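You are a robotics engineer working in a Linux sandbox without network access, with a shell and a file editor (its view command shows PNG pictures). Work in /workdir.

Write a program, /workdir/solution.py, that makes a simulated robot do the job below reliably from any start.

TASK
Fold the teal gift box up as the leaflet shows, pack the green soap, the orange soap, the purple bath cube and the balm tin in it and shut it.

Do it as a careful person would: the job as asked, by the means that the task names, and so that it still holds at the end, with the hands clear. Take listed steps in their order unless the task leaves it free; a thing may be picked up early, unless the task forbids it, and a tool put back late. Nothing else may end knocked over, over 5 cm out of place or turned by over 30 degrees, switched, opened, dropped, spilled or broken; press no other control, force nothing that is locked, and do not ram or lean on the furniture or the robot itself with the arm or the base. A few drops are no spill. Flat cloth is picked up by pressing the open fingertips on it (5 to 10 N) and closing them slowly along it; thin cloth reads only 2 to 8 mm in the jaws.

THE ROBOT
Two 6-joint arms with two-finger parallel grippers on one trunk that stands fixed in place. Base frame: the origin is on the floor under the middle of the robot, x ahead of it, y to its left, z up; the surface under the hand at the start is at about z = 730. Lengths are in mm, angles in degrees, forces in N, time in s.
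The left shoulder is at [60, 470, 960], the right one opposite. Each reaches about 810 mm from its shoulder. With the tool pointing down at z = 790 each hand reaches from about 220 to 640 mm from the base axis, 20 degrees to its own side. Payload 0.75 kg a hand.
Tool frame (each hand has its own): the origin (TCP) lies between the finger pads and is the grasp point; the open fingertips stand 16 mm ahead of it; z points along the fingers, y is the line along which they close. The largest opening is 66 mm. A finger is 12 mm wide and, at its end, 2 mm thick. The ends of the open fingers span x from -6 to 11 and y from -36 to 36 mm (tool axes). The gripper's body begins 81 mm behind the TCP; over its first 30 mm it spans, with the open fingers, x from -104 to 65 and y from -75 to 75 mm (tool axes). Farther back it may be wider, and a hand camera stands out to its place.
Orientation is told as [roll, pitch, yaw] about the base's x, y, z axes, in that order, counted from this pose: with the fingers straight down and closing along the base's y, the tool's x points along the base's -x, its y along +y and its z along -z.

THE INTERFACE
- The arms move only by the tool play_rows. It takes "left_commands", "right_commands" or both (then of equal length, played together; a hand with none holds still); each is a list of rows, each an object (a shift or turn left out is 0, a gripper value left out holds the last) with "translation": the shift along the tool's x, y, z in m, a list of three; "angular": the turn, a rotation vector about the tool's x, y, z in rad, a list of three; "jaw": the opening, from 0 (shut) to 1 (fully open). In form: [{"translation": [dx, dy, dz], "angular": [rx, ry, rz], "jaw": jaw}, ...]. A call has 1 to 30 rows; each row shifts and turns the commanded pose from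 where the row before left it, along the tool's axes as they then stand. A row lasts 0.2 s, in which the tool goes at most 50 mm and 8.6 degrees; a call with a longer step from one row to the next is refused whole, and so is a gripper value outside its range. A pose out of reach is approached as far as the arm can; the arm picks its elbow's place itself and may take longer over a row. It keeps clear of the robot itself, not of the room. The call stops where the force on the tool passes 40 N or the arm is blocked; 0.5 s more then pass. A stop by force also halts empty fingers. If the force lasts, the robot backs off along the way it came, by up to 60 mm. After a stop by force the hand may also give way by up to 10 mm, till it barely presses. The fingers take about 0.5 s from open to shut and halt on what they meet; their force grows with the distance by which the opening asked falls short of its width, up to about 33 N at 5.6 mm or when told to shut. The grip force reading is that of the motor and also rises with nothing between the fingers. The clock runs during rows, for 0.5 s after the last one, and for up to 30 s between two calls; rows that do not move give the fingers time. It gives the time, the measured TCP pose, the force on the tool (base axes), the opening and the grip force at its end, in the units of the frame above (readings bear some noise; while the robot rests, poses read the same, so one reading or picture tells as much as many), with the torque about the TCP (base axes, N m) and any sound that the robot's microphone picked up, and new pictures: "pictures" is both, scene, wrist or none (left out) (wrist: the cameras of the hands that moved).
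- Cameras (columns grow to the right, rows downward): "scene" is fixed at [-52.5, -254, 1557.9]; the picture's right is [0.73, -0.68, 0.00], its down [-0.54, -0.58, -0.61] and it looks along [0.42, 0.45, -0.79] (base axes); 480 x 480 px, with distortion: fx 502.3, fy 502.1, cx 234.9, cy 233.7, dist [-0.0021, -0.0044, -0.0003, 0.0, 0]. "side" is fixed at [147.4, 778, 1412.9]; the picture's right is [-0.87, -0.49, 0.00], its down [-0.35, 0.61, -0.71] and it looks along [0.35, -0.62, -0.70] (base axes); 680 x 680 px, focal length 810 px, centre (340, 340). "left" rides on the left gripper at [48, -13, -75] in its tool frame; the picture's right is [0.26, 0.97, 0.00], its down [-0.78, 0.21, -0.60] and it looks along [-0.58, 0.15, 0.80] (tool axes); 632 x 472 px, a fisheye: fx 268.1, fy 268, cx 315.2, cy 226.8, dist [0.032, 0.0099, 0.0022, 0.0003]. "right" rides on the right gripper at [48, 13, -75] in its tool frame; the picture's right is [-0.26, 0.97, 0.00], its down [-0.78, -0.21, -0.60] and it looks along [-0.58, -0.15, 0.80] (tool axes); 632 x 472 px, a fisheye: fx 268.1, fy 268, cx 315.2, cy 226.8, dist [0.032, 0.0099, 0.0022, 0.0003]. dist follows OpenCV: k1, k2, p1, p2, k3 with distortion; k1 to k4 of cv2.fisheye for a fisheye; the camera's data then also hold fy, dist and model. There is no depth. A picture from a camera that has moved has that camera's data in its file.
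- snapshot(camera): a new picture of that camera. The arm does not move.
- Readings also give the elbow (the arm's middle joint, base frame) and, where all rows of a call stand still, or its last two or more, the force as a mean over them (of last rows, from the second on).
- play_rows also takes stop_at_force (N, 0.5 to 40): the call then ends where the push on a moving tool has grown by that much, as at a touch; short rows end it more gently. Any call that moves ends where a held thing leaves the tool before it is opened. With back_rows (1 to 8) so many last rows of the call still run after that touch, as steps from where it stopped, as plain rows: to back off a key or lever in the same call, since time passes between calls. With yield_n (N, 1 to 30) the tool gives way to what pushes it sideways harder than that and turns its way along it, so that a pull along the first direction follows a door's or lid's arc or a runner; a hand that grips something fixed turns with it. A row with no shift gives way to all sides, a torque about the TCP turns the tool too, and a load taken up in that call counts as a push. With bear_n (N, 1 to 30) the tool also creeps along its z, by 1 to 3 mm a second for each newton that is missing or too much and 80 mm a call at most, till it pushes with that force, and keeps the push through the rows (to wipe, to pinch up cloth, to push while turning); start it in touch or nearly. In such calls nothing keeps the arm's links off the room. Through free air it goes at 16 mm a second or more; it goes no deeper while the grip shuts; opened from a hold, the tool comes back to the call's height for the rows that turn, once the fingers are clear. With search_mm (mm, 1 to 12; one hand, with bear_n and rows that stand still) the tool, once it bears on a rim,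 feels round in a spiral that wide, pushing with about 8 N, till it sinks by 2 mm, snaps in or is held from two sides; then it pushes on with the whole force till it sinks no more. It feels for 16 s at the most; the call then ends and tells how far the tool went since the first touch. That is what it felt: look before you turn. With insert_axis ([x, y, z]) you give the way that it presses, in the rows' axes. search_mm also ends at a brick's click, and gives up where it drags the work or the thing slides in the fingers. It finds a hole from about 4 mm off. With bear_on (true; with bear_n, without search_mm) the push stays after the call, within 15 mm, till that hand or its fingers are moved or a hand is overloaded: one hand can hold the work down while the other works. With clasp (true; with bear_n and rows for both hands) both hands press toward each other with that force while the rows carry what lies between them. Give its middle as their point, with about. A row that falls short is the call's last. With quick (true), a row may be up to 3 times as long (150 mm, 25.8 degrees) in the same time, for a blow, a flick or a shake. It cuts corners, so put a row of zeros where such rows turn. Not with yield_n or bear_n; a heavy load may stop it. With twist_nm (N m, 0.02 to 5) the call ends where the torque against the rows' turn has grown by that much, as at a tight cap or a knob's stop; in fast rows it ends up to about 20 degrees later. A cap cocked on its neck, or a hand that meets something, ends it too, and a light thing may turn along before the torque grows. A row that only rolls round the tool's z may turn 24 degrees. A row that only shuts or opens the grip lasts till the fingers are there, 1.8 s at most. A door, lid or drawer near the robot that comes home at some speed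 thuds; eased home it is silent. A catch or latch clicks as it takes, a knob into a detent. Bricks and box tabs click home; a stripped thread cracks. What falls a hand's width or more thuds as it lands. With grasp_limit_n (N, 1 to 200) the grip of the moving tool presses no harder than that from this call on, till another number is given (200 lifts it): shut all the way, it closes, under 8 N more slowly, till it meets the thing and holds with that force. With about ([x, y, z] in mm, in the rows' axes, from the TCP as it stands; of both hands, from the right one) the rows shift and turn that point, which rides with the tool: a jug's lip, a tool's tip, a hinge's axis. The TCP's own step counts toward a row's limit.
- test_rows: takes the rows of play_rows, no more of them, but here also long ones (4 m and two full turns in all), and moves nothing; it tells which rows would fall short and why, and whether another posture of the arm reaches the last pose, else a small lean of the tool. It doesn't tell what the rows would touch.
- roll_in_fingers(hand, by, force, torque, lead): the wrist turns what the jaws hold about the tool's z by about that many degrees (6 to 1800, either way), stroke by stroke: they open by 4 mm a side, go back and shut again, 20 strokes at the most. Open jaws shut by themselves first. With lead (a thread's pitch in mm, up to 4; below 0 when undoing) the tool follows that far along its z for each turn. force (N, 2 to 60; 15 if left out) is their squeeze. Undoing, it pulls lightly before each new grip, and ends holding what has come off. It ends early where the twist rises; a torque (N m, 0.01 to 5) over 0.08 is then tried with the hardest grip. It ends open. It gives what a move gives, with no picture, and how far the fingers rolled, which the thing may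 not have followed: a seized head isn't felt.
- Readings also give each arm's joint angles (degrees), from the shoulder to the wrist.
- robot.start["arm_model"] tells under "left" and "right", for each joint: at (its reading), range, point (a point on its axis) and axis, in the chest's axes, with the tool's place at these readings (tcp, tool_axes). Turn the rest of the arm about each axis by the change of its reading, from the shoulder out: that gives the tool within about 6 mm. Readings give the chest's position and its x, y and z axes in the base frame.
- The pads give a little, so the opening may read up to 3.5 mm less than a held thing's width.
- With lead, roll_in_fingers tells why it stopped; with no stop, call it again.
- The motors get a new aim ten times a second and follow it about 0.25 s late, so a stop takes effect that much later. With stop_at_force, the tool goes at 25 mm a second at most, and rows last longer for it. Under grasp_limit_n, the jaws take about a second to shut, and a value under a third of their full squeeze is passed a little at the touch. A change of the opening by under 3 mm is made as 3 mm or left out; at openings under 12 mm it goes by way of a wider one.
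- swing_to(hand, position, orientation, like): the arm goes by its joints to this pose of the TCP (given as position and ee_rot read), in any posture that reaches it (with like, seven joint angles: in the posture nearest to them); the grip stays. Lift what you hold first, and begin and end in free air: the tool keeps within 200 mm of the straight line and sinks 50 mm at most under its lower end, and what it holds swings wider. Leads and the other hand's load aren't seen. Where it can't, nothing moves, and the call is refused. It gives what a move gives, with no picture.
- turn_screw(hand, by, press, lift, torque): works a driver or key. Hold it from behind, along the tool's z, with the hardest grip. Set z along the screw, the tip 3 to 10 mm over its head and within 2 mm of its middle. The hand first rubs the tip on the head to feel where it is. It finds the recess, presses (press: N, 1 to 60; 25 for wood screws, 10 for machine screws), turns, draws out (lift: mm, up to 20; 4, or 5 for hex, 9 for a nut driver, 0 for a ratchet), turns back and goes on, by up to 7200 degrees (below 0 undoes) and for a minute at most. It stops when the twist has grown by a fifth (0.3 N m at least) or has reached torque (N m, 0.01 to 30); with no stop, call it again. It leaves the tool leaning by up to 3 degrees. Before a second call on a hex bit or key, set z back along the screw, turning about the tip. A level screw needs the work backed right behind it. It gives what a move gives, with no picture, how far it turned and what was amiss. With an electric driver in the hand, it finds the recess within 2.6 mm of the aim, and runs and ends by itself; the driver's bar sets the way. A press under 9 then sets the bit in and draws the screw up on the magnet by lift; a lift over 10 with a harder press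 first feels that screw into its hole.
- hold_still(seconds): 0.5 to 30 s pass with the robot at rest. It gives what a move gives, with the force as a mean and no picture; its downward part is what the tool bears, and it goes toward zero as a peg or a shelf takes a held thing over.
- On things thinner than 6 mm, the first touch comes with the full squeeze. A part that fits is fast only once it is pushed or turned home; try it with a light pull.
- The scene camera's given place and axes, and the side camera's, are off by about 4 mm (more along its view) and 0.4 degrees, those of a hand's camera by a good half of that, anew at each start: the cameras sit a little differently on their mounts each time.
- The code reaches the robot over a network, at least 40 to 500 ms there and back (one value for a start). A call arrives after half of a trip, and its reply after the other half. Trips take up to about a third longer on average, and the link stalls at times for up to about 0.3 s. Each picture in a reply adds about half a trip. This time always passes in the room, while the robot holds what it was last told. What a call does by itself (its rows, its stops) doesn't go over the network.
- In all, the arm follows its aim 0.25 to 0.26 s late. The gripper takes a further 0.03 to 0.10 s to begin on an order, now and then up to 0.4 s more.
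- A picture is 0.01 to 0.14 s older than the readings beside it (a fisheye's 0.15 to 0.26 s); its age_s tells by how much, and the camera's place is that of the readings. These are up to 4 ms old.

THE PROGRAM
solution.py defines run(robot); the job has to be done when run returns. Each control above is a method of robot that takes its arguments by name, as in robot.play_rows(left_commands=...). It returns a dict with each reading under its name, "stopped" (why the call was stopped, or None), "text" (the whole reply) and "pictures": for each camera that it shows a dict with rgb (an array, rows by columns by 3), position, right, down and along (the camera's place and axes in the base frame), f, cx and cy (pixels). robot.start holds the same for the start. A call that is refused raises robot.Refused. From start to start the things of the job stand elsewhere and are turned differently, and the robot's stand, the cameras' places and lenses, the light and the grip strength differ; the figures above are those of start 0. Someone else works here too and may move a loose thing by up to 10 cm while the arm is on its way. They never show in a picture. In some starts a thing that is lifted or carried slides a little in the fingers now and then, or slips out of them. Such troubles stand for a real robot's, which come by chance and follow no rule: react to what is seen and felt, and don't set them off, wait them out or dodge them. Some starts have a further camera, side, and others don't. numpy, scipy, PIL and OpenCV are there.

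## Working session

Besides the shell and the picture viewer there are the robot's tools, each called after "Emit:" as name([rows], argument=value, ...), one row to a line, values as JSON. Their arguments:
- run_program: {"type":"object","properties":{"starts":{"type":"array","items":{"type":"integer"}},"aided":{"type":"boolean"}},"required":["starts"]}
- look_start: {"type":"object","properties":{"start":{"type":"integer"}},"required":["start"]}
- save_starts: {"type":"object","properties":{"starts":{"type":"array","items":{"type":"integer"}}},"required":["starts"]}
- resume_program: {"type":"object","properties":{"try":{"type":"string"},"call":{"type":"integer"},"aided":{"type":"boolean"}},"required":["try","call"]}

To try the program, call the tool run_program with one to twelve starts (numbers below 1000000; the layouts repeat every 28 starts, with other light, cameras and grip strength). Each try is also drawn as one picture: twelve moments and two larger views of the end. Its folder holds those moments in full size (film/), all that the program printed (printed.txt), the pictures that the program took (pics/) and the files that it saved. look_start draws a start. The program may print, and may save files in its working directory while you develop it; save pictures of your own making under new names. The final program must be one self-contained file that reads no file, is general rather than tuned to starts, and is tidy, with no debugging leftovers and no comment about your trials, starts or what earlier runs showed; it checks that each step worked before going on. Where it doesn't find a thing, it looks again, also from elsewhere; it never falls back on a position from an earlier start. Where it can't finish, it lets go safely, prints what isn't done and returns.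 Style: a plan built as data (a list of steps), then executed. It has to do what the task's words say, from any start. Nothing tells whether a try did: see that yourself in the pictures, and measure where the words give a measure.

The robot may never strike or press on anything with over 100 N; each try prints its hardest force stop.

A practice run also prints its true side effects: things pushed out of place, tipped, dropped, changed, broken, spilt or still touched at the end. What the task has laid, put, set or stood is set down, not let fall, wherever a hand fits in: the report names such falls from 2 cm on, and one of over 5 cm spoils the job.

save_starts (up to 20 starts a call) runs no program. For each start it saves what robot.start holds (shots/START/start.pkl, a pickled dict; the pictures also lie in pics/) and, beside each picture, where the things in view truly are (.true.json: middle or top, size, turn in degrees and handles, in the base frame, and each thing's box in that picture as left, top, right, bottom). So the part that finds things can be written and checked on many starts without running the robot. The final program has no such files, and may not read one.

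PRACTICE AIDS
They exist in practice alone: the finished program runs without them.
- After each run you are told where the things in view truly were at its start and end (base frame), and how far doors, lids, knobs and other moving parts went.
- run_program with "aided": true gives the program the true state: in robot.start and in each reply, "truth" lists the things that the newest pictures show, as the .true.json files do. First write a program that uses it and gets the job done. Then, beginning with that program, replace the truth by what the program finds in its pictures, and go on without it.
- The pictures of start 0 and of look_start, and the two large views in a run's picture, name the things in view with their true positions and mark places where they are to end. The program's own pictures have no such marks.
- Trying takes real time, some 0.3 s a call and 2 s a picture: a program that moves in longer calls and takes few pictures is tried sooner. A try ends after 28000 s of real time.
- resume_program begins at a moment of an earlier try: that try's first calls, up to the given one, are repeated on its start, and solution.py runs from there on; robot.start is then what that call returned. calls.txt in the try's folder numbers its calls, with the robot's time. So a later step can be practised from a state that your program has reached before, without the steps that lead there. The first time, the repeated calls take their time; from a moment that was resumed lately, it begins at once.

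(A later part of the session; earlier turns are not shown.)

```bash
cd /workdir; cat src/z_plan.py; cat src/h_folding.py
```

```text
def at_least(angle, *panels):
    return lambda rig: all(rig.world.angle(panel) >= angle and panel not in rig.world.unsure() for panel in panels)


def is_packed(item):
    return lambda rig: item in rig.packed


def is_shut(rig):
    return at_least(83, "back wall")(rig) and at_least(88, "lid")(rig)


def build_plan():
    """The steps in their order: what each is, its stroke with arguments, its check, and how many strokes it may take."""
    ears, last_ear = ("left back ear", "right back ear", "right front ear"), ("left front ear",)
    return [
        ("find the blank", survey, (), lambda rig: rig.clearance is not None, 2),
        ("lift a side", lift_a_side, (), lambda rig: max(map(rig.world.angle, SIDES)) >= LIFTED, 16),
        *((f"stand up the {side}", stand_up, (side, 86, "sides"), at_least(81, side), 16) for side in SIDES),
        ("turn in three ears", turn_ears, (ears, -55), at_least(76, *ears), 4),
        ("turn in the last ear", turn_ears, (last_ear, 74), at_least(76, *last_ear), 4),
        ("roll the front wall over and lock it", fold_front, (), lambda rig: bool(rig.world.locked), 26),
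        *((f"stand up the {wing}", stand_up, (wing, 91, "wings"), at_least(87.5, wing), 18)
          for wing in ("right lid wing", "left lid wing")),
        ("stand up the lid flap", stand_up, ("lid flap", 62, "wings"), at_least(50, "lid flap"), 16),
        ("raise the back wall", raise_back, (), at_least(25, "back wall"), 3),
        *((f"pack the {item}", pack, (item,), is_packed(item), 9) for item in SLOTS),
        ("look the packing over", look_over, (), lambda rig: rig.looked_over, 3),
        *((f"see that the {item} lies well", pack, (item,), is_packed(item), 7) for item in SLOTS),
        ("shut the lid", shut_lid, (), is_shut, 7),
    ]


def let_go(rig):
    """Opens any jaws that are down at the work and lifts them clear; a hand that holds the work down goes last."""
    for hand, arm in sorted(rig.arms.items(), key=lambda item: norm(item[1].push)):
        if rig.tip(hand)[2, 3] < TABLE + 150:
            arm.relax()
            rig.stay(hand, jaw=min(OPEN, arm.width + 18), hold=2, grasp_limit_n=200)
            rig.withdraw(hand, 25, 160)


def regain(rig):
    """After a stroke that went wrong: lets go, clears the hands away, the upper one first, and measures the box anew."""
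    let_go(rig)
    for hand in sorted(HANDS, key=lambda hand: -rig.tip(hand)[2, 3]):
        rig.park(hand)
    if rig.clearance is not None:
        rig.troubled = True
        rig.world.loosen(8, 3)
        inspect(rig)


def carry_out(rig, name, stroke, arguments, done, tries):
    """Repeats a step's stroke until its check holds; tells whether it does."""
    upset = False
    for left in range(tries, -1, -1):
        try:
            if upset:
                regain(rig)
            upset = False
            if done(rig):
                return True
            if left:
                stroke(rig, *arguments)
        except (Failed, rig.robot.Refused) as trouble:
            print(f"{name}: {trouble}")
            upset = True
    return False


def execute(rig, plan):
    for number, step in enumerate(plan):
        if not carry_out(rig, *step):
            let_go(rig)
            print("Not done:", "; ".join(name for name, *_ in plan[number:]))
            return
    print("The box is folded, packed and shut.")


def run(robot):
    execute(Rig(robot), build_plan())
LIFTED = 17.0  # From this angle on a finger gets behind a panel.
FRONT, LID = ("front wall", "wall top", "inner wall"), ("back wall", "lid", "lid flap")
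LID_PLACE, LID_SPAN = 40.0, 32.0  # Where a finger guides the lid: from the lid's middle line and from its end.


def spring_back(angle):
    """Where a crease comes to rest after it has been held at an angle."""
    return 0.59 * angle - 2


def lever_stance(rig, panel):
    """How the jaws take a panel for levering: its crease, the free edge, the inner tip's distance, the opening and the tilt."""
    world = rig.world
    crease, angle = world.crease(panel), world.angle(panel)
    if panel == "inner wall":
        crease, angle = world.box() @ CREASE[INDEX[panel]], angle + 1.1 * world.angle("wall top")
    _, out, top = polar(LENGTH[panel], max(angle, 0))
    play = 4.5 if top < 2 else 6.0
    back = min(OPEN - out - play, 10 if top < 2 else 30)
    return crease, top, back, back + out + play, np.clip(0.6 * top - 2.7, -1.5, 2.5)


def planted(crease, lean, back, width, roll, z=CARD / 2):
    """Jaws across a crease, rolled over their inner fingertip, which stands back from it on the card."""
    return crease @ over(-back, z + 2 * sin(max(roll, 0)), *lean, roll, width)


def lever(rig, panel):
    """Raises a low panel with one fingertip planted inside its crease and the other behind its free edge.

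    The jaws roll over the planted tip.
    """
    world, length, roll = rig.world, LENGTH[panel], 46.0

    def rolling(lean):
        crease, _, back, opening, _ = lever_stance(rig, panel)
        return [planted(crease, lean, back, opening, r) for r in np.linspace(0, roll, 5)]

    def hovering(height=None):
        crease, top, back, opening, tilt = lever_stance(rig, panel)
        return planted(crease, lean, back, opening, tilt, 6 if height is None else top + height)

    lean = rig.easiest(LEFT, {lean: cost + 70 * rig.stances[panel, lean[0]] for lean, cost in LEANS.items()}, rolling)
    approach(rig, LEFT, lambda: hovering(25), lever_stance(rig, panel)[3])
    rig.move(LEFT, hovering(25), jaw=lever_stance(rig, panel)[3], grasp_limit_n=200)
    rig.settle(LEFT, hovering, 2, look=True)
    crease, top, back, opening, tilt = lever_stance(rig, panel)
    flat, inner, at = top < 2, 1 if lean[0] else -1, partial(planted, crease, lean, back)
    if flat:
        tilt += (0, -1, 1)[rig.stances[panel, lean[0]] % 3]
        rig.stances[panel, lean[0]] += 1
    finger = 0 if flat else inner * opening / 2
    rig.move(LEFT, at(opening, tilt), step=2, jaw=opening, push=-2 * Z, finger=finger)
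    rig.stay(LEFT, hold=1, push=-14 * Z, finger=finger)
    snug = np.sqrt(length ** 2 - top ** 2) + back - 4
    rig.stay(LEFT, jaw=snug, hold=0, grasp_limit_n=14 if flat else 7, push=-14 * Z, finger=finger)
    rolls, firm = np.r_[tilt, steps(tilt, 22, 1.8), steps(22, roll, 4)], 19 if top < 5 else 14
    presses = np.interp(rolls, (0, 8, 20, 34), (14, firm, firm, 11))
    contact = max(top - opening * sin(tilt), 1) + back * sin(rolls)
    gaps = np.maximum(np.sqrt((length ** 2 - contact ** 2).clip(0)) + back * cos(rolls), back / cos(roll) + 5)
    world.loosen(7, 2.5)
    world.expect(panel, max(world.angle(panel), 8) + 6, 14)
    rig.follow(LEFT, list(map(at, gaps, rolls)), jaw=gaps - 12,
               push=-np.outer(presses, Z), finger=inner * gaps[-1] / 2, grasp_limit_n=8)
    widths = steps(gaps[-1], OPEN, 14)
    easing = [at(w, roll - 10 * (k + 1) / len(widths), 6) for k, w in enumerate(widths)]
    rig.follow(LEFT, [at(gaps[-1], roll, 2), at(gaps[-1], roll, 4)] + easing, jaw=[None, None, *widths], grasp_limit_n=200)
    rig.release(LEFT, OPEN)
    rig.move(LEFT, shift(*-5 * crease[:3, 1]) @ at(OPEN, roll / 2, length + 20))


def overbend(rig, panel, angle):
    """Presses a standing panel down toward its parent with one fingertip, while the other is planted on the parent."""
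    world, length, before = rig.world, LENGTH[panel], rig.world.angle(panel)
    out = length * max(cos(before), 0) + 8
    back = min(OPEN - out, 50)

    def pressing(a):
        """The opening and the roll that put the outer fingertip on the panel at this angle."""
        _, y, z = back * Y + polar(0.59 * back, a) + polar(CARD / 2, a - 90)
        return np.hypot(y, z), np.degrees(np.arctan2(z, y))

    def standing(z):
        return planted(world.crease(panel), lean, back, back + out, 4, z)

    way = [*np.linspace((back + out, 4), pressing(100), 7), *map(pressing, steps(100, angle, 7))]
    lean = rig.easiest(LEFT, LEANS, lambda lean: [planted(world.crease(panel), lean, back, *stage) for stage in way[::3] + way[-1:]])
    approach(rig, LEFT, lambda: standing(length + 20), back + out)
    rig.move(LEFT, standing(length + 20), jaw=back + out, grasp_limit_n=200)
    rig.settle(LEFT, lambda: standing(8))
    poses, widths = [planted(world.crease(panel), lean, back, *stage) for stage in way], [width for width, _ in way]
    inner = 1 if lean[0] else -1
    rig.move(LEFT, poses[0], step=2, push=-2 * Z, finger=inner * widths[0] / 2)
    world.loosen(6, 2.5)
    world.attempt(panel, max(before, spring_back(angle)), 7)
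    rig.follow(LEFT, poses, jaw=widths, push=-12 * Z, finger=inner * widths[-1] / 2, grasp_limit_n=20, hold=2)
    rig.wait(5)
    rig.follow(LEFT, poses[-2:3:-1], jaw=widths[-2:3:-1], push=-4 * Z, finger=inner * widths[-1] / 2, grasp_limit_n=200)
    rig.follow(LEFT, [shift(z=z) @ poses[4] for z in (2, 4, 7)])
    rig.release(LEFT, widths[4])
    rig.move(LEFT, standing(length + 20))


def bend(rig, panel, angle):
    """Pinches a raised panel and holds it overbent for a while."""
    world = rig.world
    flip, pitch = rig.easiest(LEFT, LEANS, lambda lean: [
        world.crease(panel) @ pose for pose in [over(30, 5, *lean)] +
        [turn(X, a) @ over(0, 32, *lean) for a in np.linspace(0, angle - 90, 6)]])
    before = world.angle(panel)
    grip, crease = pinch(rig, panel, flip, pitch), world.crease(panel)
    world.loosen(7, 2.5)
    world.attempt(panel, max(before, spring_back(angle)), 10)
    rig.follow(LEFT, [crease @ turn(X, a) @ grip for a in steps(0, angle - 90, 5)], push=-2 * Z, hold=1)
    rig.wait(5)
    rig.follow(LEFT, [crease @ turn(X, a) @ grip for a in steps(angle - 90, 2, 8)])
    rig.release(LEFT, 24 if angle > 130 else OPEN)
    rig.withdraw(LEFT)


def lift_a_side(rig):
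    """Levers up a side, so that the blank can be taken by it; if none is well placed, slides the blank first."""
    now = rig.world.x[BOX]
    moves = vec(*product(range(-100, 101, 20), range(-100, 101, 20), [0]))
    bother = sum(crowding(rig, footprint(rig), now + share * moves) for share in (0.5, 1)) / 4
    costs = []
    for side in SIDES:
        points = apply(CREASE[INDEX[side]], [(0, LENGTH[side], 0), (0, -150, 0)])
        costs.append(strain(rig, on_table(points, now + moves)).max(1) + 0.5 * crowding(rig, points[:1], now + moves) + bother
                     + 0.05 * norm(moves) + 6 * moves.any(1) - 0.3 * rig.world.angle(side))
    side, choice = np.unravel_index(np.argmin(costs), np.shape(costs))
    if moves[choice].any():
        slide(rig, moves[choice])
    else:
        lever(rig, SIDES[side])
    inspect(rig)


def stand_up(rig, panel, rest, station):
    """One stroke toward leaving a panel standing at about the angle rest."""
    make_room(rig, station)
    angle, needed = rig.world.angle(panel), (rest + 2) / 0.59
    if angle < LIFTED:
        lever(rig, panel)
    elif angle < 68:
        bend(rig, panel, min(needed, 147))
    else:
        overbend(rig, panel, needed + 2)
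    inspect(rig)


def turn_ear(rig, ear):
    """Pinches an ear from above and swings it in, well past square."""
    world, side, hinge = rig.world, PANELS[ear][0], CREASE[INDEX[ear]]
    right, back = np.sign(hinge[:2, 3])

    def at(angle, depth=20.0, level=True):
        grip = frame([right * back * Y, -back * Z, -right * X], (right * (143.5 - depth), back * 90.2, 0))
        pose, foot = world.panels()[INDEX[side]] @ turn(hinge[:3, 0], angle, hinge[:3, 3]) @ grip, world.crease(side)
        tilted = turn(foot[:3, 0], 84 - world.angle(side), foot[:3, 3]) @ pose
        return tilted if level else frame(tilted[:3, :3].T, pose[:3, 3])

    approach(rig, LEFT, lambda: at(world.angle(ear), -25, False), 26)
    start = world.angle(ear)
    rig.postures(LEFT, [at(a) for a in steps(start, 152, 7)])
    rig.move(LEFT, at(start, -5, False))
    rig.settle(LEFT, lambda: at(start, level=False))
    grip_card(rig, LEFT)
    world.attempt(ear, 84, 12)
    world.doubt(3, side)
    world.loosen(2.5, 1.5)
    rig.follow(LEFT, [at(a) for a in steps(start, 152, 7)], hold=1)
    rig.wait(5)
    rig.follow(LEFT, [at(a) for a in steps(152, 88, 8)])
    rig.release(LEFT, 22)
    rig.move(LEFT, at(88, -30))


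def turn_ears(rig, ears, x):
    """Swings ears in while the right hand holds the blank down by its inner wall, at x."""
    world = rig.world
    make_room(rig, "ears")
    if world.looks[RIGHT] < 3:
        acquaint_right(rig)
    places = {lean: tool(x, -161, CARD / 2, 0, -9 * (lean > 25), -lean) for lean in range(21, 52, 5)}
    lean = rig.easiest(RIGHT, {lean: 4 * abs(lean - 31) for lean in places},
                       lambda lean: [shift(z=z) @ world.box() @ places[lean] for z in (42, 0)])
    hold(rig, RIGHT, places[lean], 13, height=70)
    for ear in ears:
        if world.angle(ear) < 76:
            turn_ear(rig, ear)
    rig.withdraw(RIGHT, height=70)
    hover(rig, LEFT, world.x[:2], 170, 90)
    if not rig.look(LEFT) or rig.share < SURE or world.unsure():
        inspect(rig)


def at_front(rig, u, z, roll, lean=4.0, opening=0.0):
    """The right hand at the front wall, rolled toward its shoulder; its outer fingertip is u inside the crease, z over it."""
    return rig.world.box() @ tool(-25, u - 59.6, z, 0, lean, -roll) @ shift(y=opening / 2)


def hold_base(rig):
    hold(rig, LEFT, tool(0, 25, CARD / 2, 90, 0, 26), 11, above=75, height=120)


def start_front(rig):
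    """Lifts the front wall part way by the inner wall, while the left hand holds the base."""
    world = rig.world

    def at(angle, out=33.0):
        slope = 55 + 0.12 * angle
        _, y, z = polar(53.9, angle) + polar(4.9, angle + 3) + polar(out, slope)
        return at_front(rig, -y, z, 90 - slope, 2)

    hold_base(rig)
    start = world.angle("front wall")
    approach(rig, RIGHT, lambda: at(start, 90), 64)
    rig.move(RIGHT, at(start, 55))
    rig.settle(RIGHT, lambda: at(start))
    grip_card(rig, RIGHT)
    world.expect("front wall", 18, 9)
    world.expect("wall top", 3, 2)
    world.expect("inner wall", max(world.angle("inner wall"), 22), 9)
    world.loosen(4, 1.5)
    rig.follow(RIGHT, [at(a) for a in steps(start, 55, 7)], push=3 * Z, hold=1)
    rig.wait(4)
    rig.follow(RIGHT, [at(a) for a in steps(55, 30, 8)])
    rig.release(RIGHT, 30)
    rig.move(RIGHT, at(30, 80), jaw=OPEN)
    rig.withdraw(LEFT, height=130)


def curl(rig):
    """Overbends the inner wall toward the base, so that it stays about square to the front wall."""
    world = rig.world

    def at(slope, flip, least, depth=22.0):
        wall = np.interp(slope, (105, 135), (world.angle("front wall"), 2))
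        _, y, z = polar(53.9, wall) + polar(4.9, wall + 8) + polar(53 - depth, slope)
        return world.crease("front wall") @ over(y, z, flip, 0, max(slope, least) - 90)

    def slope():
        return sum(map(world.angle, FRONT))

    stance = rig.easiest(LEFT, {(flip, least): 12 * least for flip in (0, 180) for least in (70, 76, 82, 88)}, lambda stance: [
        at(slope(), *stance, -20), *(at(a, *stance) for a in np.linspace(slope(), 145, 5))])
    approach(rig, LEFT, lambda: at(slope(), *stance, -20), 48, 120)
    rig.settle(LEFT, lambda: at(slope(), *stance))
    grip_card(rig, LEFT)
    there, back = steps(slope(), 145, 5), steps(145, 110, 6)
    world.attempt("inner wall", 72, 12)
    world.doubt(6, "front wall")
    world.loosen(6, 2.5)
    rig.follow(LEFT, [at(a, *stance) for a in there], push=-Z, hold=1)
    rig.wait(5)
    rig.follow(LEFT, [at(a, *stance) for a in back])
    rig.release(LEFT, 22)
    rig.follow(LEFT, line(rig.goal(LEFT), at(110, *stance, -25)))
    rig.withdraw(LEFT, height=140)


def roll_over(rig):
    """The right hand pushes the front wall up, reaches over it and draws the inner wall down against it."""
    world, inward, wide, upright = rig.world, rig.world.box()[:3, 1], 50.0, 77.0

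    def upper(u, z, opening=0.0):
        roll = np.interp(z, (8, 24), (32, 44))
        return at_front(rig, u - opening * cos(roll), z - opening * sin(roll), roll, 4, opening)

    def ridge(angle):
        return -58 * cos(angle), 58 * sin(angle)

    def outside(z, angle):
        return -z * cos(angle) / sin(angle) - CARD / 2

    def drawing(slope):
        """The outer finger rests on the front wall and the upper one on the inner wall, which is at this slope."""
        angle, out = np.interp(slope, (-60, -10), (86, upright)), np.interp(slope, (-70, -30, 0, 30), (31, 32, 35, 42))
        roll, lean = np.interp(slope, (-70, -30, 0), (20, 34, 44)), np.interp(slope, (-70, 0), (-20, 4))
        u, z = ridge(angle) + (polar(out, slope) + polar(2, slope + 90))[1:]
        low = 25.0
        for _ in range(4):
            opening = (u - outside(low, angle)) / cos(roll)
            low = z - opening * sin(roll)
        return at_front(rig, outside(low, angle), low, roll, lean, opening), opening

    hold_base(rig)
    approach(rig, RIGHT, lambda: upper(-110, 70), OPEN, 110)
    rig.stay(RIGHT, jaw=0, hold=0, grasp_limit_n=200)
    start = min(world.angle("front wall"), upright - 10)
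    u, low = ridge(start)[0], max(ridge(start)[1] - 12, 8)
    rig.move(RIGHT, upper(u - 40, low + 20))
    rig.settle(RIGHT, lambda: upper(u - 22, low))
    for panel, angle, spread in zip(FRONT, (60, 15, 85), (25, 12, 20)):
        world.expect(panel, angle, spread)
    world.doubt(4, *SIDES)
    angles = steps(start, upright - 5, 4)
    widths = [np.clip(1.6 * (a - 38), 0, wide) * (a > 45.5) for a in angles]
    rig.move(RIGHT, upper(u - 4, low), step=6)
    rig.follow(RIGHT, [upper(ridge(a)[0] - 1, max(low, ridge(a)[1] - 10), w) for a, w in zip(angles, widths)],
               jaw=widths, push=inward)
    crossing = vec((-19, 52, 58), (-19, 60, 64), (-17, 65, 66), (-11, 70, 66), (-2, 74, 66), (7, 77, 64), (13, 78, 60), (18, 79, 54))
    rig.follow(RIGHT, [upper(*point) for point in crossing], jaw=crossing[:, 2], hold=1)
    for slopes in np.array_split(steps(35, -68, 5), 4):
        poses, widths = zip(*map(drawing, slopes))
        rig.follow(RIGHT, poses, jaw=widths, push=-2 * Z, hold=1)
        rig.check_place(RIGHT, 16)
    rig.stay(RIGHT, jaw=0, hold=2)
    rig.withdraw(LEFT)
    if not 3 < rig.arms[RIGHT].width < 10:
        raise Failed("the inner wall wasn't caught")
    pull = np.clip(world.x[1] - 150, 0, 70)
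    while pull > 0 and crowding(rig, vec(*[(x, -60 - pull, 0) for x in range(-90, 91, 30)]), world.x[None, BOX])[0] > 8:
        pull -= 5
    rig.move(RIGHT, shift(*-pull * inward) @ rig.goal(RIGHT), step=8, push=-2 * Z, hold=1)
    world.put(shift(*-pull * inward) @ world.box(), 5, 2)
    rig.move(RIGHT, clamp(rig, -20), swing=3, push=-3 * Z, hold=2)


def clamp(rig, lean, z=24.0, opening=6.0):
    """The right hand astride the rolled wall, as upright as its reach allows."""
    def at(roll):
        return at_front(rig, 2.25 - opening / 2, z, roll, lean, opening)

    return at(rig.easiest(RIGHT, {roll: 12 * roll for roll in range(3, 25, 3)}, lambda roll: [at(roll)]))


def clamp_again(rig):
    """Takes the rolled wall between the right fingers from above."""
    approach(rig, RIGHT, lambda: shift(*10 * rig.world.box()[:3, 1]) @ clamp(rig, -20, 85, 50), 50)
    rig.settle(RIGHT, lambda: shift(*14 * rig.world.box()[:3, 1]) @ clamp(rig, -20, 24, 50))
    rig.move(RIGHT, clamp(rig, -20), step=5, jaw=0, hold=3)


def press_tabs(rig):
    """With the inner wall held in lightly, one left fingertip presses the wall's top until the tabs click home."""
    world = rig.world
    for panel, angle in zip(FRONT, (90, 55, 125)):
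        world.expect(panel, angle, 2)
    for panel in NAMES[1:5]:
        world.expect(panel, 89, 1)
    rig.stay(RIGHT, jaw=12, hold=1)
    rig.move(RIGHT, turn(world.box()[:3, 1], -11, rig.goal(RIGHT)[:3, 3]) @ rig.goal(RIGHT), swing=3)
    rig.stay(RIGHT, jaw=0, hold=4, grasp_limit_n=5, push=-Z)
    place = tool(72, -56, 54, 90, 8, 18) @ shift(y=-34)
    world.loosen(4, 2)
    approach(rig, LEFT, lambda: world.box() @ shift(10, 30, 40) @ place, OPEN, 150)
    rig.settle(LEFT, lambda: world.box() @ shift(z=12) @ place, 2)
    for force in (8, 14, 20, 25, 28):
        rig.move(LEFT, world.box() @ place, push=-force * Z, finger=34, hold=4)
        if rig.clicks > 1:
            break
    rig.release(RIGHT, 24)
    rig.move(LEFT, shift(z=5) @ rig.tip(LEFT), step=3)
    rig.move(LEFT, shift(0, 40, 50) @ rig.goal(LEFT))
    rig.withdraw(RIGHT)
    world.loosen(5, 2)
    if rig.clicks:
        world.lock(*NAMES[1:5], *FRONT)
    for panel, angle, spread in zip(FRONT, (75, 35, 100), (20, 12, 15)):
        world.expect(panel, angle, spread)


def fold_front(rig):
    """One stroke toward a front wall that is up, rolled over and locked."""
    wall, top, inner = map(rig.world.angle, FRONT)
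    if wall + top + inner < LIFTED + 1:
        lever(rig, "inner wall")
    elif wall > 75:
        clamp_again(rig)
        press_tabs(rig)
    else:
        make_room(rig, "front")
        if wall < 13:
            start_front(rig)
        elif top + inner < 62:
            curl(rig)
        else:
            rig.clicks = 0
            roll_over(rig)
            press_tabs(rig)
    inspect(rig)


def hold_front(rig, x, lean):
    """The right hand's open fingers lie across the top of the front wall, on both sides of x, and hold the box down."""
    hold(rig, RIGHT, tool(x, -51, 54.5, 90, 0, -lean), 12, jaw=OPEN)


def swing_lid(rig, there, back):
    """Leads the back wall and the lid by a wing to one pair of angles, holds them there and eases off to another pair."""
    world = rig.world

    def at(angles, out=0.0):
        swing = turn(X, angles[0], 59.6 * Y) @ turn(X, angles[1], 113.5 * Y)
        return world.box() @ swing @ tool(87.3, 168, 29, 90, 0, 42 + sum(angles) / 9) @ shift(z=-out)

    def way(first, last):
        return [at(angles) for angles in np.linspace(first, last, int(np.abs(np.subtract(last, first)).max() / 5) + 2)[1:]]

    start = [world.angle(panel) for panel in LID[:2]]
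    rig.postures(LEFT, [at(start, 50), *way(start, there)])
    hold_front(rig, -10, 62)
    approach(rig, LEFT, lambda: at(start, 50), 40, max(110, world.height() + 50))
    rig.settle(LEFT, lambda: at(start, 22))
    rig.move(LEFT, at(start), step=8, hold=1)
    grip_card(rig, LEFT, 12)
    world.attempt("back wall", 38, 14)
    world.attempt("lid", 0, 2)
    world.doubt(2, "right lid wing")
    world.loosen(4, 2)
    for poses in np.array_split(way(start, there), 3):
        rig.follow(LEFT, poses, hold=1)
    rig.wait(4)
    rig.follow(LEFT, way(there, back))
    rig.release(LEFT, 26)
    rig.move(LEFT, at(back, 55))
    rig.withdraw(RIGHT, 30)
    inspect(rig)


def raise_back(rig):
    """Swings the back wall and the lid upright; they stay about half way up."""
    make_room(rig, "packing")
    swing_lid(rig, (89, 0), (48, 0))


def lid_hinge(rig, back):
    return rig.world.box() @ shift(*vec(LID_PLACE, 59.6, 0) + polar(53.9, back))


def astride(rig, back, lid, span, roll, opening):
    """The rear fingertip on the lid, at a span from its end; the jaws rolled forward from the lid's plane."""
    point = polar(LENGTH["lid"] - span, back + lid) + polar(CARD / 2, back + lid - 90)
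    return lid_hinge(rig, back) @ shift(*point) @ turn(X, back + lid + roll - 180) @ shift(y=-opening / 2) @ DOWN


def push_lid(rig):
    """Pushes the back wall up and the lid over from behind, and opens the jaws across the lid's end."""
    world = rig.world

    def behind(back, lid, off=0.0):
        slope = back + lid
        point = polar(np.interp(slope, (50, 80, 140), (105, 92, LENGTH["lid"] - LID_SPAN)), slope)
        point += polar(np.interp(slope, (40, 90, 140), (14, 3, 1)) + off, slope - 90)
        return lid_hinge(rig, back) @ tool(*point, 0, 0, np.interp(slope, (90, 140), (50, 44)))

    back, lid = map(world.angle, LID[:2])
    rig.travel(LEFT, shift(*35 * world.box()[:3, 1]) @ behind(back, lid, 14), world.height() + 60, jaw=0)
    rig.move(LEFT, behind(back, lid), step=10)
    for guess in zip(LID, (52, 40, 50), (15, 18, 18)):
        world.expect(*guess)
    for poses in np.array_split([behind(a, lid) for a in steps(back, 90, 5)] + [behind(90, a) for a in steps(lid, 50, 5)], 3):
        rig.follow(LEFT, poses, hold=1)
        rig.check_place(RIGHT, 12)
    widths = steps(0, OPEN, 14)
    rig.follow(LEFT, [astride(rig, 90, 50, LID_SPAN, -4, width) for width in widths], jaw=widths, hold=2)


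def tuck_flap(rig):
    """Folds the lid's flap under, leads it in behind the front wall and presses the lid down.

    One left finger lies on the lid while the flat of the other sets the flap's angle.
    """
    def through(*stances, press=0.0):
        way = np.vstack([np.linspace(a, b, 8)[1:] for a, b in zip(stances, stances[1:])])
        rig.follow(LEFT, [astride(rig, *stance) for stance in way], jaw=way[:, 4], push=-press * Z, finger=way[-1, 4] / 2, hold=1)
        rig.check_place(LEFT, 12)

    across, meeting, folded = (90, 50, LID_SPAN, -4, OPEN), (90, 51, LID_SPAN, 21, OPEN), (86, 58, 63, 22, 55)
    inside, freed, shut = (87, 80, 61, 21, 55), (89, 83, 59, -2, OPEN), (90, 91, 59, -6, OPEN)
    make_room(rig, "shutting")
    hold_front(rig, LID_PLACE - 68, 68)
    push_lid(rig)
    through(across, meeting, (87, 56, 50, 24, 60), folded)
    through(folded, inside, press=1)
    rig.withdraw(RIGHT, 45, 90)
    through(inside, (88, 81, 60, 13, OPEN), freed, press=2)
    through(freed, shut, shut, press=6)


def press_lid(rig):
    """Presses home a lid whose flap is in."""
    start = rig.world.angle("lid") - 15
    rig.travel(LEFT, astride(rig, 90, start, LID_SPAN, -4, 0), 130, jaw=0)
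    rig.follow(LEFT, [astride(rig, 90, a, LID_SPAN, -4, 0) for a in steps(start, 90, 3)], push=-6 * Z, hold=3)


def shut_lid(rig):
    """One stroke toward a shut lid; whether the box's inside still shows tells where to look for the lid."""
    world = rig.world
    if rig.covered or world.angle("back wall") > 80 and world.angle("lid") > 72:
        press_lid(rig)
    elif world.angle("lid") > 18:
        return swing_lid(rig, (42, -22), (42, 4))
    else:
        tuck_flap(rig)
    rig.withdraw(LEFT, height=215)
    rig.wait(4)
    hover(rig, LEFT, apply(world.box(), (0, -50, 0))[:2], 215)
    view = rig.view(LEFT)
    inside = apply(world.box(), np.stack(np.meshgrid(np.arange(-60, 61, 2), np.arange(-40, 41, 2), [0]), -1)[:, :, 0])
    bare = (from_above(view, view[0].card, TABLE + 40, inside[..., :2]) < 0).astype(np.uint8)
    rig.covered = not cv2.erode(bare, np.ones((8, 8), np.uint8), borderValue=0).any()
    for panel, *guess in zip(LID, *((88, 85, 88), (2, 7, 3)) if rig.covered else ((52, 48, 42), (10, 10, 12))):
        world.expect(panel, *guess)
    world.loosen(8, 3)
    inspect(rig)
```

```bash
cd /workdir; cp dev/final_067.py solution.py; cat src/i_packing.py; cat src/g_handling.py
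```

```text
# Where each item goes in the box, in the order of packing. One that the hand which takes it can't bring there
# is set down in the last slot, which both hands reach, and is moved on from there.
SLOTS = {"balm tin": (31, 34), "purple bath cube": (-31, 35), "orange soap": (31, -20), "green soap": (-31, -20)}
LAST = list(SLOTS)[-1]


def rim(item):
    """Points round an item's top face and their outward normals, as complex numbers."""
    length, width = ITEMS[item]
    if item == "balm tin":
        normals = np.exp(2j * np.pi * np.arange(24) / 24)
        return normals * width / 2, normals
    shares = np.linspace(-0.8, 0.8, 6)
    points = np.r_[length / 2 + 0.5j * width * shares, length / 2 * shares + 0.5j * width]
    normals = np.repeat([1, 1j], 6)
    return np.r_[points, -points], np.r_[normals, -normals]


def fit_item(views, item, near, floor, reach=30):
    """Place and turn of an item near a point, from its colour and the edges of its top, and how well it fits."""
    half, (points, normals) = reach + 45, rim(item)
    grid = near + np.stack(np.meshgrid(*[np.arange(-half, half + 1.0)] * 2), -1)
    colours, slopes = [], []
    for view in views:
        colours.append(cv2.GaussianBlur(from_above(view, likeness(view[0], item), floor + ITEM_HEIGHT * 0.6, grid), (0, 0), 2))
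        rgb = np.dstack([from_above(view, np.log(view[0].rgb[..., k] + 20), floor + ITEM_HEIGHT, grid) for k in range(3)])
        rgb = cv2.GaussianBlur(rgb, (0, 0), 1.0)
        slopes.append(np.dstack([cv2.Sobel(rgb, -1, 1, 0), cv2.Sobel(rgb, -1, 0, 1)]) / 8)
    colour, moves, best = np.mean(colours, 0), np.arange(-reach, reach + 1), (-1.0, None)

    def shifted(image, point):
        return image[np.ix_(half + round(point.imag) + moves, half + round(point.real) + moves)]

    for yaw in range(0, 1 if item == "balm tin" else 180, 3):
        score = 0
        for point, normal in zip(points * np.exp(1j * np.radians(yaw)), normals * np.exp(1j * np.radians(yaw))):
            score = score + shifted(colour, 0.65 * point) - shifted(colour, point + 7 * normal)
            for slope in slopes:
                part = shifted(slope, point)
                score = score + np.tanh(norm(part[..., :3] * normal.real + part[..., 3:] * normal.imag) / 0.12) / len(slopes)
        if score.max() / len(points) > best[0]:
            row, column = np.unravel_index(score.argmax(), score.shape)
            best = (score.max() / len(points), vec(near[0] + moves[column], near[1] + moves[row], yaw))
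    return best


def item_grip(turned, lean, behind):
    """In an item's frame, on its underside: jaws that lean about their closing line, away from where they grip."""
    along = -np.copysign(behind, lean) - 8 * sin(lean)
    return turn(Z, turned) @ shift(along, 0, 2 + 4.8 * sin(abs(lean))) @ turn(Y, lean) @ DOWN


def resting(place, floor):
    return shift(*place[:2], TABLE + floor) @ turn(Z, place[2])


def in_box(rig, place):
    return (np.abs(apply(inverse(rig.world.box()), (*place[:2], 0))[:2]) < (88, 56)).all()


def stowed(rig, item, place):
    """Whether an item at a place lies in its slot and leaves room behind the front wall for the lid's flap."""
    pose, points = inverse(rig.world.box()) @ resting(place, 0), rim(item)[0]
    outline = apply(pose, np.c_[points.real, points.imag, np.zeros(len(points))])
    return norm(pose[:2, 3] - SLOTS[item]) < 16 and outline[:, 1].min() > -47


def awkwardness(rig, hand, pose, opening):
    """The cost of coming down to a pose from above; infinite where the hand would meet the box or the table's things."""
    points = apply(pose, hand_points(opening))
    gap = rig.world.gap(points)
    if gap < 2.5 or points[:len(BULK), 2].min() < TABLE + 34:
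        return np.inf
    return 25 * max(0, 8 - gap) + rig.effort(hand, [shift(z=66) @ pose, shift(z=-8) @ pose], 3.5)


def slot(rig, point):
    return rig.world.box() @ shift(*point, CARD / 2)


def stopover(rig):
    """A free place on the table between the hands."""
    points = GRID[::3, ::3].reshape(-1, 2)
    room = rig.clearance[::3, ::3].ravel()
    before = apply(inverse(rig.world.box()), np.c_[points, np.zeros(len(points))])[:, 1] + 60
    cost = norm(points - (360, 0)) + 10 * (30 - room).clip(0) + 10 * (45 + before).clip(0) + 10 * (270 - points[:, 0]).clip(0)
    return resting((*points[cost.argmin()], 0), 0)


def plan_transfer(rig, item, place):
    """The hand, its grip on an item at a place, the width that it holds, and where it sets the item down with what grip."""
    length, width = ITEMS[item]
    boxed, best, least = in_box(rig, place), None, np.inf
    targets = [(slot(rig, SLOTS[item]), 0, HANDS)]
    if not boxed:
        stops = [(slot(rig, SLOTS[LAST]), 220)] * (LAST not in rig.packed) + [(stopover(rig), 700)]
        targets += [(stop, detour, [RIGHT]) for stop, detour in stops if norm(stop[:2, 3] - place[:2]) > 40]
    for target, detour, hands in targets:
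        for lean, hand, side, turned in product(np.arange(0.5, 38, 3), hands, (1, -1), range(0, 360, 30 if item == "balm tin" else 90)):
            held, behind = (length, 0) if turned % 180 else (width, (length - width) / 2)
            cost = detour + 6 * lean + 10 * (held - width)
            if cost < least:
                grip = item_grip(turned, side * lean, behind)
                cost += awkwardness(rig, hand, resting(place, CARD if boxed else BOARD) @ grip, held + 14)
            if cost < least:
                setting = item_grip(-90 * side, side * lean, behind)
                cost += awkwardness(rig, hand, target @ setting, held + 11)
            if cost < least:
                best, least = (hand, grip, held, target, setting), cost
    return best


def spot_item(rig, view, item, near, reach=14):
    """How well an item's shape fits near a point in a hand's view, and its place; the fit is 0 where nothing looks like it."""
    clear, point = find_item([view], item, norm(GRID - near) < 40)
    fit, place = fit_item([view], item, point, TABLE + (CARD if in_box(rig, point) else BOARD), reach)
    return fit * (clear > 0.06), place


def locate(rig, item):
    """Looks for an item from right above one likely place after another; one that doesn't lie flat is a last resort."""
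    views, unseen, best = rig.fixed_views(), WITHIN_REACH, (0.0, None)
    spots = [rig.places[item], np.median(list(rig.places.values()), 0), vec(330, 40), vec(330, -240), vec(460, -200), vec(460, 0)]
    while best[0] < 0.9 and spots and len(views) < 16:
        clear, point = find_item(views, item, unseen)
        point = point if clear > 0.1 else spots.pop(0)
        unseen = unseen & (norm(GRID - point) > 40)
        hover(rig, RIGHT, point - (55, 0), 170)
        views.append(rig.view(RIGHT))
        best = max(best, spot_item(rig, views[-1], item, point, 24), key=lambda found: found[0])
    if best[0] < 0.66:
        raise Failed(f"the {item} isn't found")
    rig.places[item] = best[1][:2]
    return best[1]


def take(rig, hand, item, place, grip, held):
    """Looks at an item from close by, feels for what it lies on and grips it."""
    floor = CARD if in_box(rig, place) else BOARD
    rig.travel(hand, resting(place, 66) @ grip, 100 if hand == RIGHT else rig.world.height() + 50, jaw=OPEN)
    fit, found = spot_item(rig, rig.view(hand), item, place[:2])
    if fit < 0.6 or norm(found[:2] - place[:2]) > 25:
        raise Failed(f"the {item} isn't where it was")
    period = {"balm tin": 1, "purple bath cube": 90}.get(item, 180)
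    found[2] = place[2] + (found[2] - place[2] + period / 2) % period - period / 2
    rig.move(hand, resting(found, 56) @ grip, jaw=held + 14 if fit > 0.85 or floor == CARD else OPEN, grasp_limit_n=200)
    rig.settle(hand, lambda: resting(found, floor + 22) @ grip)
    rig.move(hand, resting(found, 0 if floor == BOARD else floor) @ grip, step=4, hold=2)
    felt = (rig.tip(hand) - resting(found, -2) @ grip)[2, 3]
    if felt > 16:
        raise Failed(f"a finger has landed on the {item}")
    if floor == BOARD and felt > 5:
        rig.move(hand, resting(found, BOARD) @ grip, hold=1)
    rig.stay(hand, jaw=0, hold=5, grasp_limit_n=12)
    if not 12 < rig.arms[hand].width < 56:
        raise Failed(f"the {item} isn't in the jaws")


def set_down(rig, hand, item, target, grip):
    """Carries a held item to a place, sees how it sits in the jaws, lowers it until it rests and lets go."""
    arm = rig.arms[hand]
    rig.travel(hand, shift(z=66) @ target @ grip, 72)
    if arm.width < 12:
        raise Failed(f"the {item} has slipped out")
    held = rig.tip(hand) @ inverse(grip)
    fit, found = fit_item([rig.view(hand)], item, held[:2, 3], held[2, 3], 14)
    along = np.cross(grip[:3, 1], Z)
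    slid = apply(inverse(held), (*found[:2], held[2, 3])) @ along * (fit > 0.75)
    for share in (1.0, 0.7, 0.4, 0.0):
        pose = target @ shift(*-share * slid * along) @ grip
        if np.isfinite(awkwardness(rig, hand, pose, arm.width + 11)):
            break
    rig.settle(hand, lambda: shift(z=24) @ pose, 3)
    rig.move(hand, shift(z=-1) @ pose, step=4, hold=2)
    rig.release(hand, min(OPEN, arm.width + 12))
    rig.move(hand, shift(z=66) @ pose, step=15)
    rig.release(hand, OPEN)


def pack(rig, item):
    """Takes an item, sets it down in the box or on its way there, and looks where it lies."""
    place, rig.handed_over = rig.handed_over, None
    if place is None:
        rig.park(LEFT)
        place = locate(rig, item)
    transfer = plan_transfer(rig, item, place)
    if in_box(rig, place) and (not transfer or rig.stances[item] >= 4):
        rig.packed.add(item)
        return
    if not transfer:
        raise Failed(f"neither arm can take the {item} to the box")
    hand, grip, held, target, setting = transfer
    rig.stances[item] += 1
    take(rig, hand, item, place, grip, held)
    origin = rig.goal(hand) @ inverse(grip)
    try:
        set_down(rig, hand, item, target, setting)
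    except Failed:
        if 12 < rig.arms[hand].width < 56 and rig.arms[hand].grip > 4:
            set_down(rig, hand, item, origin, grip)
        raise
    rig.world.loosen(3, 1)
    fit, found = spot_item(rig, rig.look(hand) or rig.view(hand), item, target[:2, 3])
    if fit > 0.6 and stowed(rig, item, found):
        rig.packed.add(item)
    elif fit > 0.6:
        rig.handed_over = found


def look_over(rig):
    """Looks at all the items in the box at once; one that has been pushed out of its place counts as not packed."""
    hover(rig, LEFT, apply(rig.world.box(), (-30, -10, 0))[:2], 170)
    view = rig.look(LEFT) or rig.view(LEFT)
    for item, point in SLOTS.items():
        fit, found = spot_item(rig, view, item, slot(rig, point)[:2, 3])
        if not (fit > 0.6 and stowed(rig, item, found)):
            rig.packed.discard(item)
    rig.looked_over = True
SIDES = ("right side", "left side")
LEANS = {(flip, pitch): 14 * abs(pitch) for flip in (0, 180) for pitch in (0, 13, -13, 20, -20)}

# Where the box's middle has to lie for each kind of work: the best place, the ranges of x and y,
# and points in the box's frame where a hand needs room on the table.
STATIONS = {
    "sides": ((422, 235), (400, 448), (170, 340), [(165, 0), (-165, 0)]),
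    "ears": ((352, 210), (335, 402), (185, 280), [(-55, -185), (74, -185)]),
    "front": ((342, 198), (325, 358), (175, 218), [(-50, -165), (0, -165)]),
    "wings": ((425, 175), (400, 465), (110, 260), [(160, 186), (0, 292)]),
    "packing": ((340, 115), (324, 362), (100, 190), [(-70, -70)]),
    "shutting": ((342, 185), (325, 360), (168, 205), [(-70, -70)]),
}


def over(y, z, flip, pitch=0.0, roll=0.0, opening=0.0):
    """In a crease's frame: jaws that close across the crease, the inner finger's tip at y and z."""
    return shift(0, y, z) @ turn(X, roll) @ shift(y=opening / 2) @ turn(Y, pitch) @ turn(Z, flip) @ DOWN


def camera_over(point, height, yaw=0.0, lean=0.0):
    return shift(*point[:2], TABLE + height) @ turn(Z, yaw) @ tool(48, 0, 0, 0, 0, lean)


def hover(rig, hand, point, height, yaw=0.0, lean=0.0):
    """Takes the hand's camera to a height over a point, or as near to it as the arm can."""
    shoulder = rig.arms[hand].chain.shoulder[:2]
    for nearer in np.arange(0, 0.6, 0.04):
        pose = camera_over(point + nearer * (shoulder + (330, 0) - point), height, yaw, lean)
        if rig.reach(hand, [pose]):
            return rig.travel(hand, pose, height, jaw=OPEN)
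    raise Failed(f"the {hand} camera can't be taken there")


def best_view(rig, height, used):
    """The left hand's pose at a height from which its camera would tell most about the box."""
    world, arm, options = rig.world, rig.arms[LEFT], []
    vaguest = max(NAMES[1:], key=world.spread)
    focus = edge_points(world.panels())[EDGE_OWNERS == INDEX[vaguest]].mean(0)
    for x, y, yaw in product((-80, 0, 80), (-60, 20, 100, 180), (-90, 0, 90)):
        point = apply(world.box(), (x, y, 0))
        pose = camera_over(point, height, yaw)
        for q in rig.reach(LEFT, [pose]):
            count, spreads = world.foresee(LEFT, q, arm.mount, arm.sight)
            cost = spreads[ANGLES].clip(1.5).sum() + 200 / (count + 1) + 0.004 * np.abs(q - arm.aim).sum()
            cost += 0.006 * max(norm(point - focus), 120) * (world.spread(vaguest) > 5)
            options.append((cost + 10 * sum(np.abs(q - other).max() < 20 for other in used), pose))
    if not options:
        raise Failed("the left camera can't be taken over the box")
    return min(options, key=lambda option: option[0])[1]


def inspect(rig):
    """Measures the box from above, from as many places as it takes to be sure of it.

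    Where it isn't found, looks again from higher up and searches more widely.
    """
    world, used, misses, view, earlier, found = rig.world, [], 0, None, None, 0
    while len(used) < 4 + misses and misses < 4:
        height = min(max(160, world.height() + 40) + 30 * misses, 260)
        rig.travel(LEFT, best_view(rig, height, used), height, jaw=OPEN)
        used.append(rig.arms[LEFT].aim)
        before, seen = world.belief(), rig.look(LEFT, earlier)
        if seen:
            view, earlier, found = seen, earlier or before, found + 1
            if rig.share >= (SURE if found == 1 else 0.72) and set(world.unsure()) <= {"wall top"}:
                break
        elif not view:
            world.loosen(*((8, 3), (25, 8), (35, 15), (35, 15))[misses])
            world.doubt(8, *(panel for panel in NAMES[1:] if world.spread(panel) > 2))
            misses += 1
    if not view:
        raise Failed("the box isn't found")
    return view


def approach(rig, hand, pose, jaw, height=100.0):
    """Takes the hand to pose() and looks from there; a box that isn't as expected is searched for first."""
    rig.world.loosen(1.5, 0.5)
    rig.travel(hand, pose(), height, jaw)
    if not rig.look(hand) and hand == LEFT and not rig.arms[RIGHT].push.any():
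        rig.world.loosen(9, 3)
        inspect(rig)
        rig.travel(hand, pose(), height, jaw)
        rig.look(hand)


def hold(rig, hand, place, press, above=42.0, height=100.0, jaw=0.0):
    """Holds the box down with the fingertips at a place in its frame."""
    world = rig.world
    approach(rig, hand, lambda: world.box() @ shift(z=above) @ place, OPEN, height)
    rig.stay(hand, jaw=jaw, hold=0, grasp_limit_n=200)
    rig.settle(hand, lambda: world.box() @ shift(z=8) @ place)
    rig.move(hand, world.box() @ place, step=4, push=-2 * Z, hold=1)
    rig.stay(hand, push=-press * Z)


def grip_card(rig, hand, force=200):
    rig.stay(hand, jaw=0, hold=0 if force > 30 else 3, grasp_limit_n=force)
    if rig.arms[hand].width > 5:
        raise Failed("the jaws didn't shut on the card")


def pinch(rig, panel, flip, pitch=0.0):
    """Straddles a raised panel, scoops it upright and grips it; gives the grip's pose in the crease's frame."""
    world, length = rig.world, LENGTH[panel]

    def straddle():
        """The panel's free edge, the fingertips' height, and the inner fingertip's place and the opening."""
        _, out, top = polar(length, max(world.angle(panel), 12))
        low = max(3.0, top - 21 + 1.5 * (54 - length) / 2)
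        foot = out * low / top
        opening = np.clip(abs(out - foot) + 14, 24, OPEN)
        return top, low, (out + foot - opening) / 2, opening

    def above():
        top, _, inner, opening = straddle()
        return world.crease(panel) @ over(inner, top + 25, flip, pitch, 0, opening)

    def around():
        _, low, inner, opening = straddle()
        return world.crease(panel) @ over(inner, low, flip, pitch, 0, opening)

    approach(rig, LEFT, above, straddle()[3], max(100, world.height() + 30))
    rig.move(LEFT, above(), jaw=straddle()[3], grasp_limit_n=200)
    rig.settle(LEFT, around, look=world.angle(panel) < 60)
    crease, angle, depth = world.crease(panel), max(world.angle(panel), 12), straddle()[0] - straddle()[1]
    poses, jaws = [], []
    for a in [angle] * 2 + list(steps(angle, 85, 6)) if angle < 80 else []:
        _, out, top = polar(length, a)
        gap = depth * cos(a) / sin(a)
        poses.append(crease @ over(out - gap, top - depth, flip, pitch, 0, gap))
        jaws.append(max(0.0, gap - 3))
    grip = over(0, length - depth, flip, pitch)
    if poses:
        world.doubt(10, panel)
        world.loosen(8, 2)
    rig.follow(LEFT, poses + [crease @ grip] * 2, jaw=jaws + [0, 0])
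    if rig.arms[LEFT].width > 4:
        grip = shift(z=4) @ grip
        rig.move(LEFT, crease @ shift(z=6) @ grip, hold=3)
        rig.move(LEFT, crease @ grip)
    grip_card(rig, LEFT)
    return grip


def on_table(points, places):
    """Points of the box's frame as complex numbers, with the box at each of the places."""
    return (points[:, :2] @ (1, 1j)) * np.exp(1j * np.radians(places[..., 2:])) + (places[..., :2] @ (1, 1j))[..., None]


def crowding(rig, points, places):
    """By how many mm points of the box's frame come too near to other things, with the box at each of the places."""
    flat = on_table(points, places)
    cells = (np.stack([flat.real, flat.imag], -1) - GRID[0, 0]) / CELL
    room = sample(rig.clearance, cells[..., ::-1].clip(0, vec(*rig.clearance.shape[::-1]) - 1))
    room = np.where(points[:, 2] > 10, np.minimum(room, flat.real - 170), room)
    return np.maximum(0, 14 - room.min(-1))


def footprint(rig):
    return edge_points(placed_panels(np.eye(4), rig.world.x[ANGLES]))[::6]


def better_place(rig, station):
    """Where the box should be moved for a kind of work, or None if it lies well enough."""
    best, xs, ys, needed = STATIONS[station]
    points = np.vstack([footprint(rig), [(x, y, 0) for x, y in needed]])
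    places = np.array([(x, y, 0) for x in np.linspace(xs[0] + 12, xs[1] - 10, 4) for y in np.arange(ys[0] + 10, ys[1] - 5, 5)])
    crowded = crowding(rig, points, places)
    choice = (6 * crowded + norm(places[:, :2] - best)).argmin()
    now = rig.world.x[BOX]
    inside = xs[0] < now[0] < xs[1] and ys[0] < now[1] < ys[1] and abs(wrap(now[2])) < 6
    near = norm(now[:2] - places[choice, :2]) < 14 or not (station == "packing" or rig.troubled)
    return None if inside and near and crowding(rig, points, now[None])[0] < crowded[choice] + 9 else places[choice]


def strain(rig, points):
    """By how many mm points on the table, as complex numbers, lie beyond where the left hand works with ease."""
    distance = abs(points - rig.arms[LEFT].chain.shoulder[:2] @ (1, 1j))
    return np.maximum.reduce([distance - 565, 270 - distance, 262 - points.real]).clip(0)


def free_way(rig, goal, handle):
    """Poses that take the box to a place past the other things, with its point handle well within the arm's reach."""
    start, middle = rig.world.x[BOX], 48j
    share, ways, detours = np.linspace(0, 1, 41), [], []
    first, last = (place[0] + 1j * place[1] + middle * np.exp(1j * np.radians(place[2])) for place in (start, goal))
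    spin = wrap(goal[2] - start[2])
    for spin in [spin] + [spin - 360 * np.sign(spin)] * int(abs(spin) > 140):
        for timing in ((0, 1), (0.3, 1), (0, 0.7), (0.3, 0.7)):
            yaw = start[2] + np.interp(share, timing, (0, spin))
            for bow in (x + 1j * y for x in range(-120, 121, 20) for y in range(-120, 121, 30)):
                centre = first + (last - first) * share + bow * np.minimum(1, 1.3 * sin(180 * share))
                centre = centre - middle * np.exp(1j * np.radians(yaw))
                ways.append(np.stack([centre.real, centre.imag, yaw], 1))
                detours.append(abs(bow) + 10 * (timing != (0, 1)))
    ways = np.array(ways)
    crowded = crowding(rig, footprint(rig), ways[:, ::2])
    strained = strain(rig, on_table(handle[None], ways)).max((1, 2))
    way = ways[(crowded.max(1) + 2 * crowded.mean(1) + strained + 0.03 * np.array(detours)).argmin()]
    progress = np.r_[0, np.cumsum(norm(np.diff(way, axis=0) * (1, 1, 3)) + 1e-6)]
    return [lying(*(np.interp(done, progress, part) for part in way.T)) for done in steps(0, progress[-1], 12)]


def carry(rig, goal):
    """Takes the box by a raised side and slides it toward a place."""
    world = rig.world
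    side = SIDES[0] if world.angle(SIDES[0]) > 60 else max(SIDES, key=world.angle)
    crease, before = CREASE[INDEX[side]], world.angle(side)
    way = [world.box()] + free_way(rig, goal, crease[:3, 3])

    def merit(lean):
        poses = [way[0] @ crease @ over(40 * cos(before), 3, *lean)] + [pose @ crease @ over(0, 33, *lean) for pose in way]
        found = rig.reach(LEFT, poses)
        return len(found) - 0.01 * LEANS[lean] + 0.03 * min([*map(rig.arms[LEFT].chain.margin, found), 20])

    grip = crease @ pinch(rig, side, *max(LEANS, key=merit))
    way = [shift(z=1.5) @ pose @ grip for pose in free_way(rig, goal, crease[:3, 3])]
    rig.play(LEFT, rig.reach(LEFT, way, rig.arms[LEFT].aim), hold=1)
    world.put(rig.tip(LEFT) @ inverse(grip), 7, 3)
    world.attempt(side, max(before, 48), 8 if before < 70 else 2)
    rig.release(LEFT, OPEN if before < 70 else 26)
    rig.withdraw(LEFT, height=max(120, world.height() + 30))


def make_room(rig, station):
    """Brings the box to where a kind of work can be done, unless it is there."""
    for _ in range(4):
        goal, rig.troubled = better_place(rig, station), False
        if goal is None:
            return
        carry(rig, goal)
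        inspect(rig)
    raise Failed("the box doesn't stay where it is put")


def slide(rig, move):
    """Drags the flat blank along with the fingertips pressed on it."""
    world, place = rig.world, tool(0, 45, CARD / 2, -rig.world.x[2])
    hold(rig, LEFT, place, 9)
    rig.move(LEFT, shift(*move) @ rig.goal(LEFT), step=12, push=-9 * Z, hold=1)
    world.put(rig.tip(LEFT) @ inverse(place), 9, 3)
    rig.withdraw(LEFT)


def survey(rig):
    """Finds the blank, learns the left arm's errors from it and maps what else stands on the table."""
    world = rig.world
    for hand in HANDS:
        rig.cross(hand, PARKED[hand], 200, OPEN)
    views = rig.fixed_views()
    seen, place = find_blank(views)
    if seen < 0.6:
        hover(rig, LEFT, vec(400, 220), 270)
        seen, place = find_blank(views + [rig.view(LEFT)])
    if seen < 0.5:
        raise Failed("the blank isn't found")
    world.put(lying(*place), 0, 0)
    rig.places = {item: find_item(views, item)[1] for item in ITEMS}
    for offset, height, yaw, lean in (((0, 40), 170, 0, 0), ((-20, 0), 120, 80, 15), ((20, 90), 120, -80, -15)):
        hover(rig, LEFT, apply(world.box(), (*offset, 0))[:2], height, yaw, lean)
        views.append(rig.look(LEFT) or inspect(rig))
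    rig.clearance = map_clearance(views, world.box(), rig.places.values())


def acquaint_right(rig):
    """Learns the right arm's errors from a few looks at the box."""
    for place in (tool(0, -260, 170, 90, -10, -20), tool(-60, -250, 120, 45, -10, -25), tool(-40, -220, 100, 0, -15, -25)):
        rig.travel(RIGHT, rig.world.box() @ place, 150, jaw=OPEN)
        rig.look(RIGHT)
```

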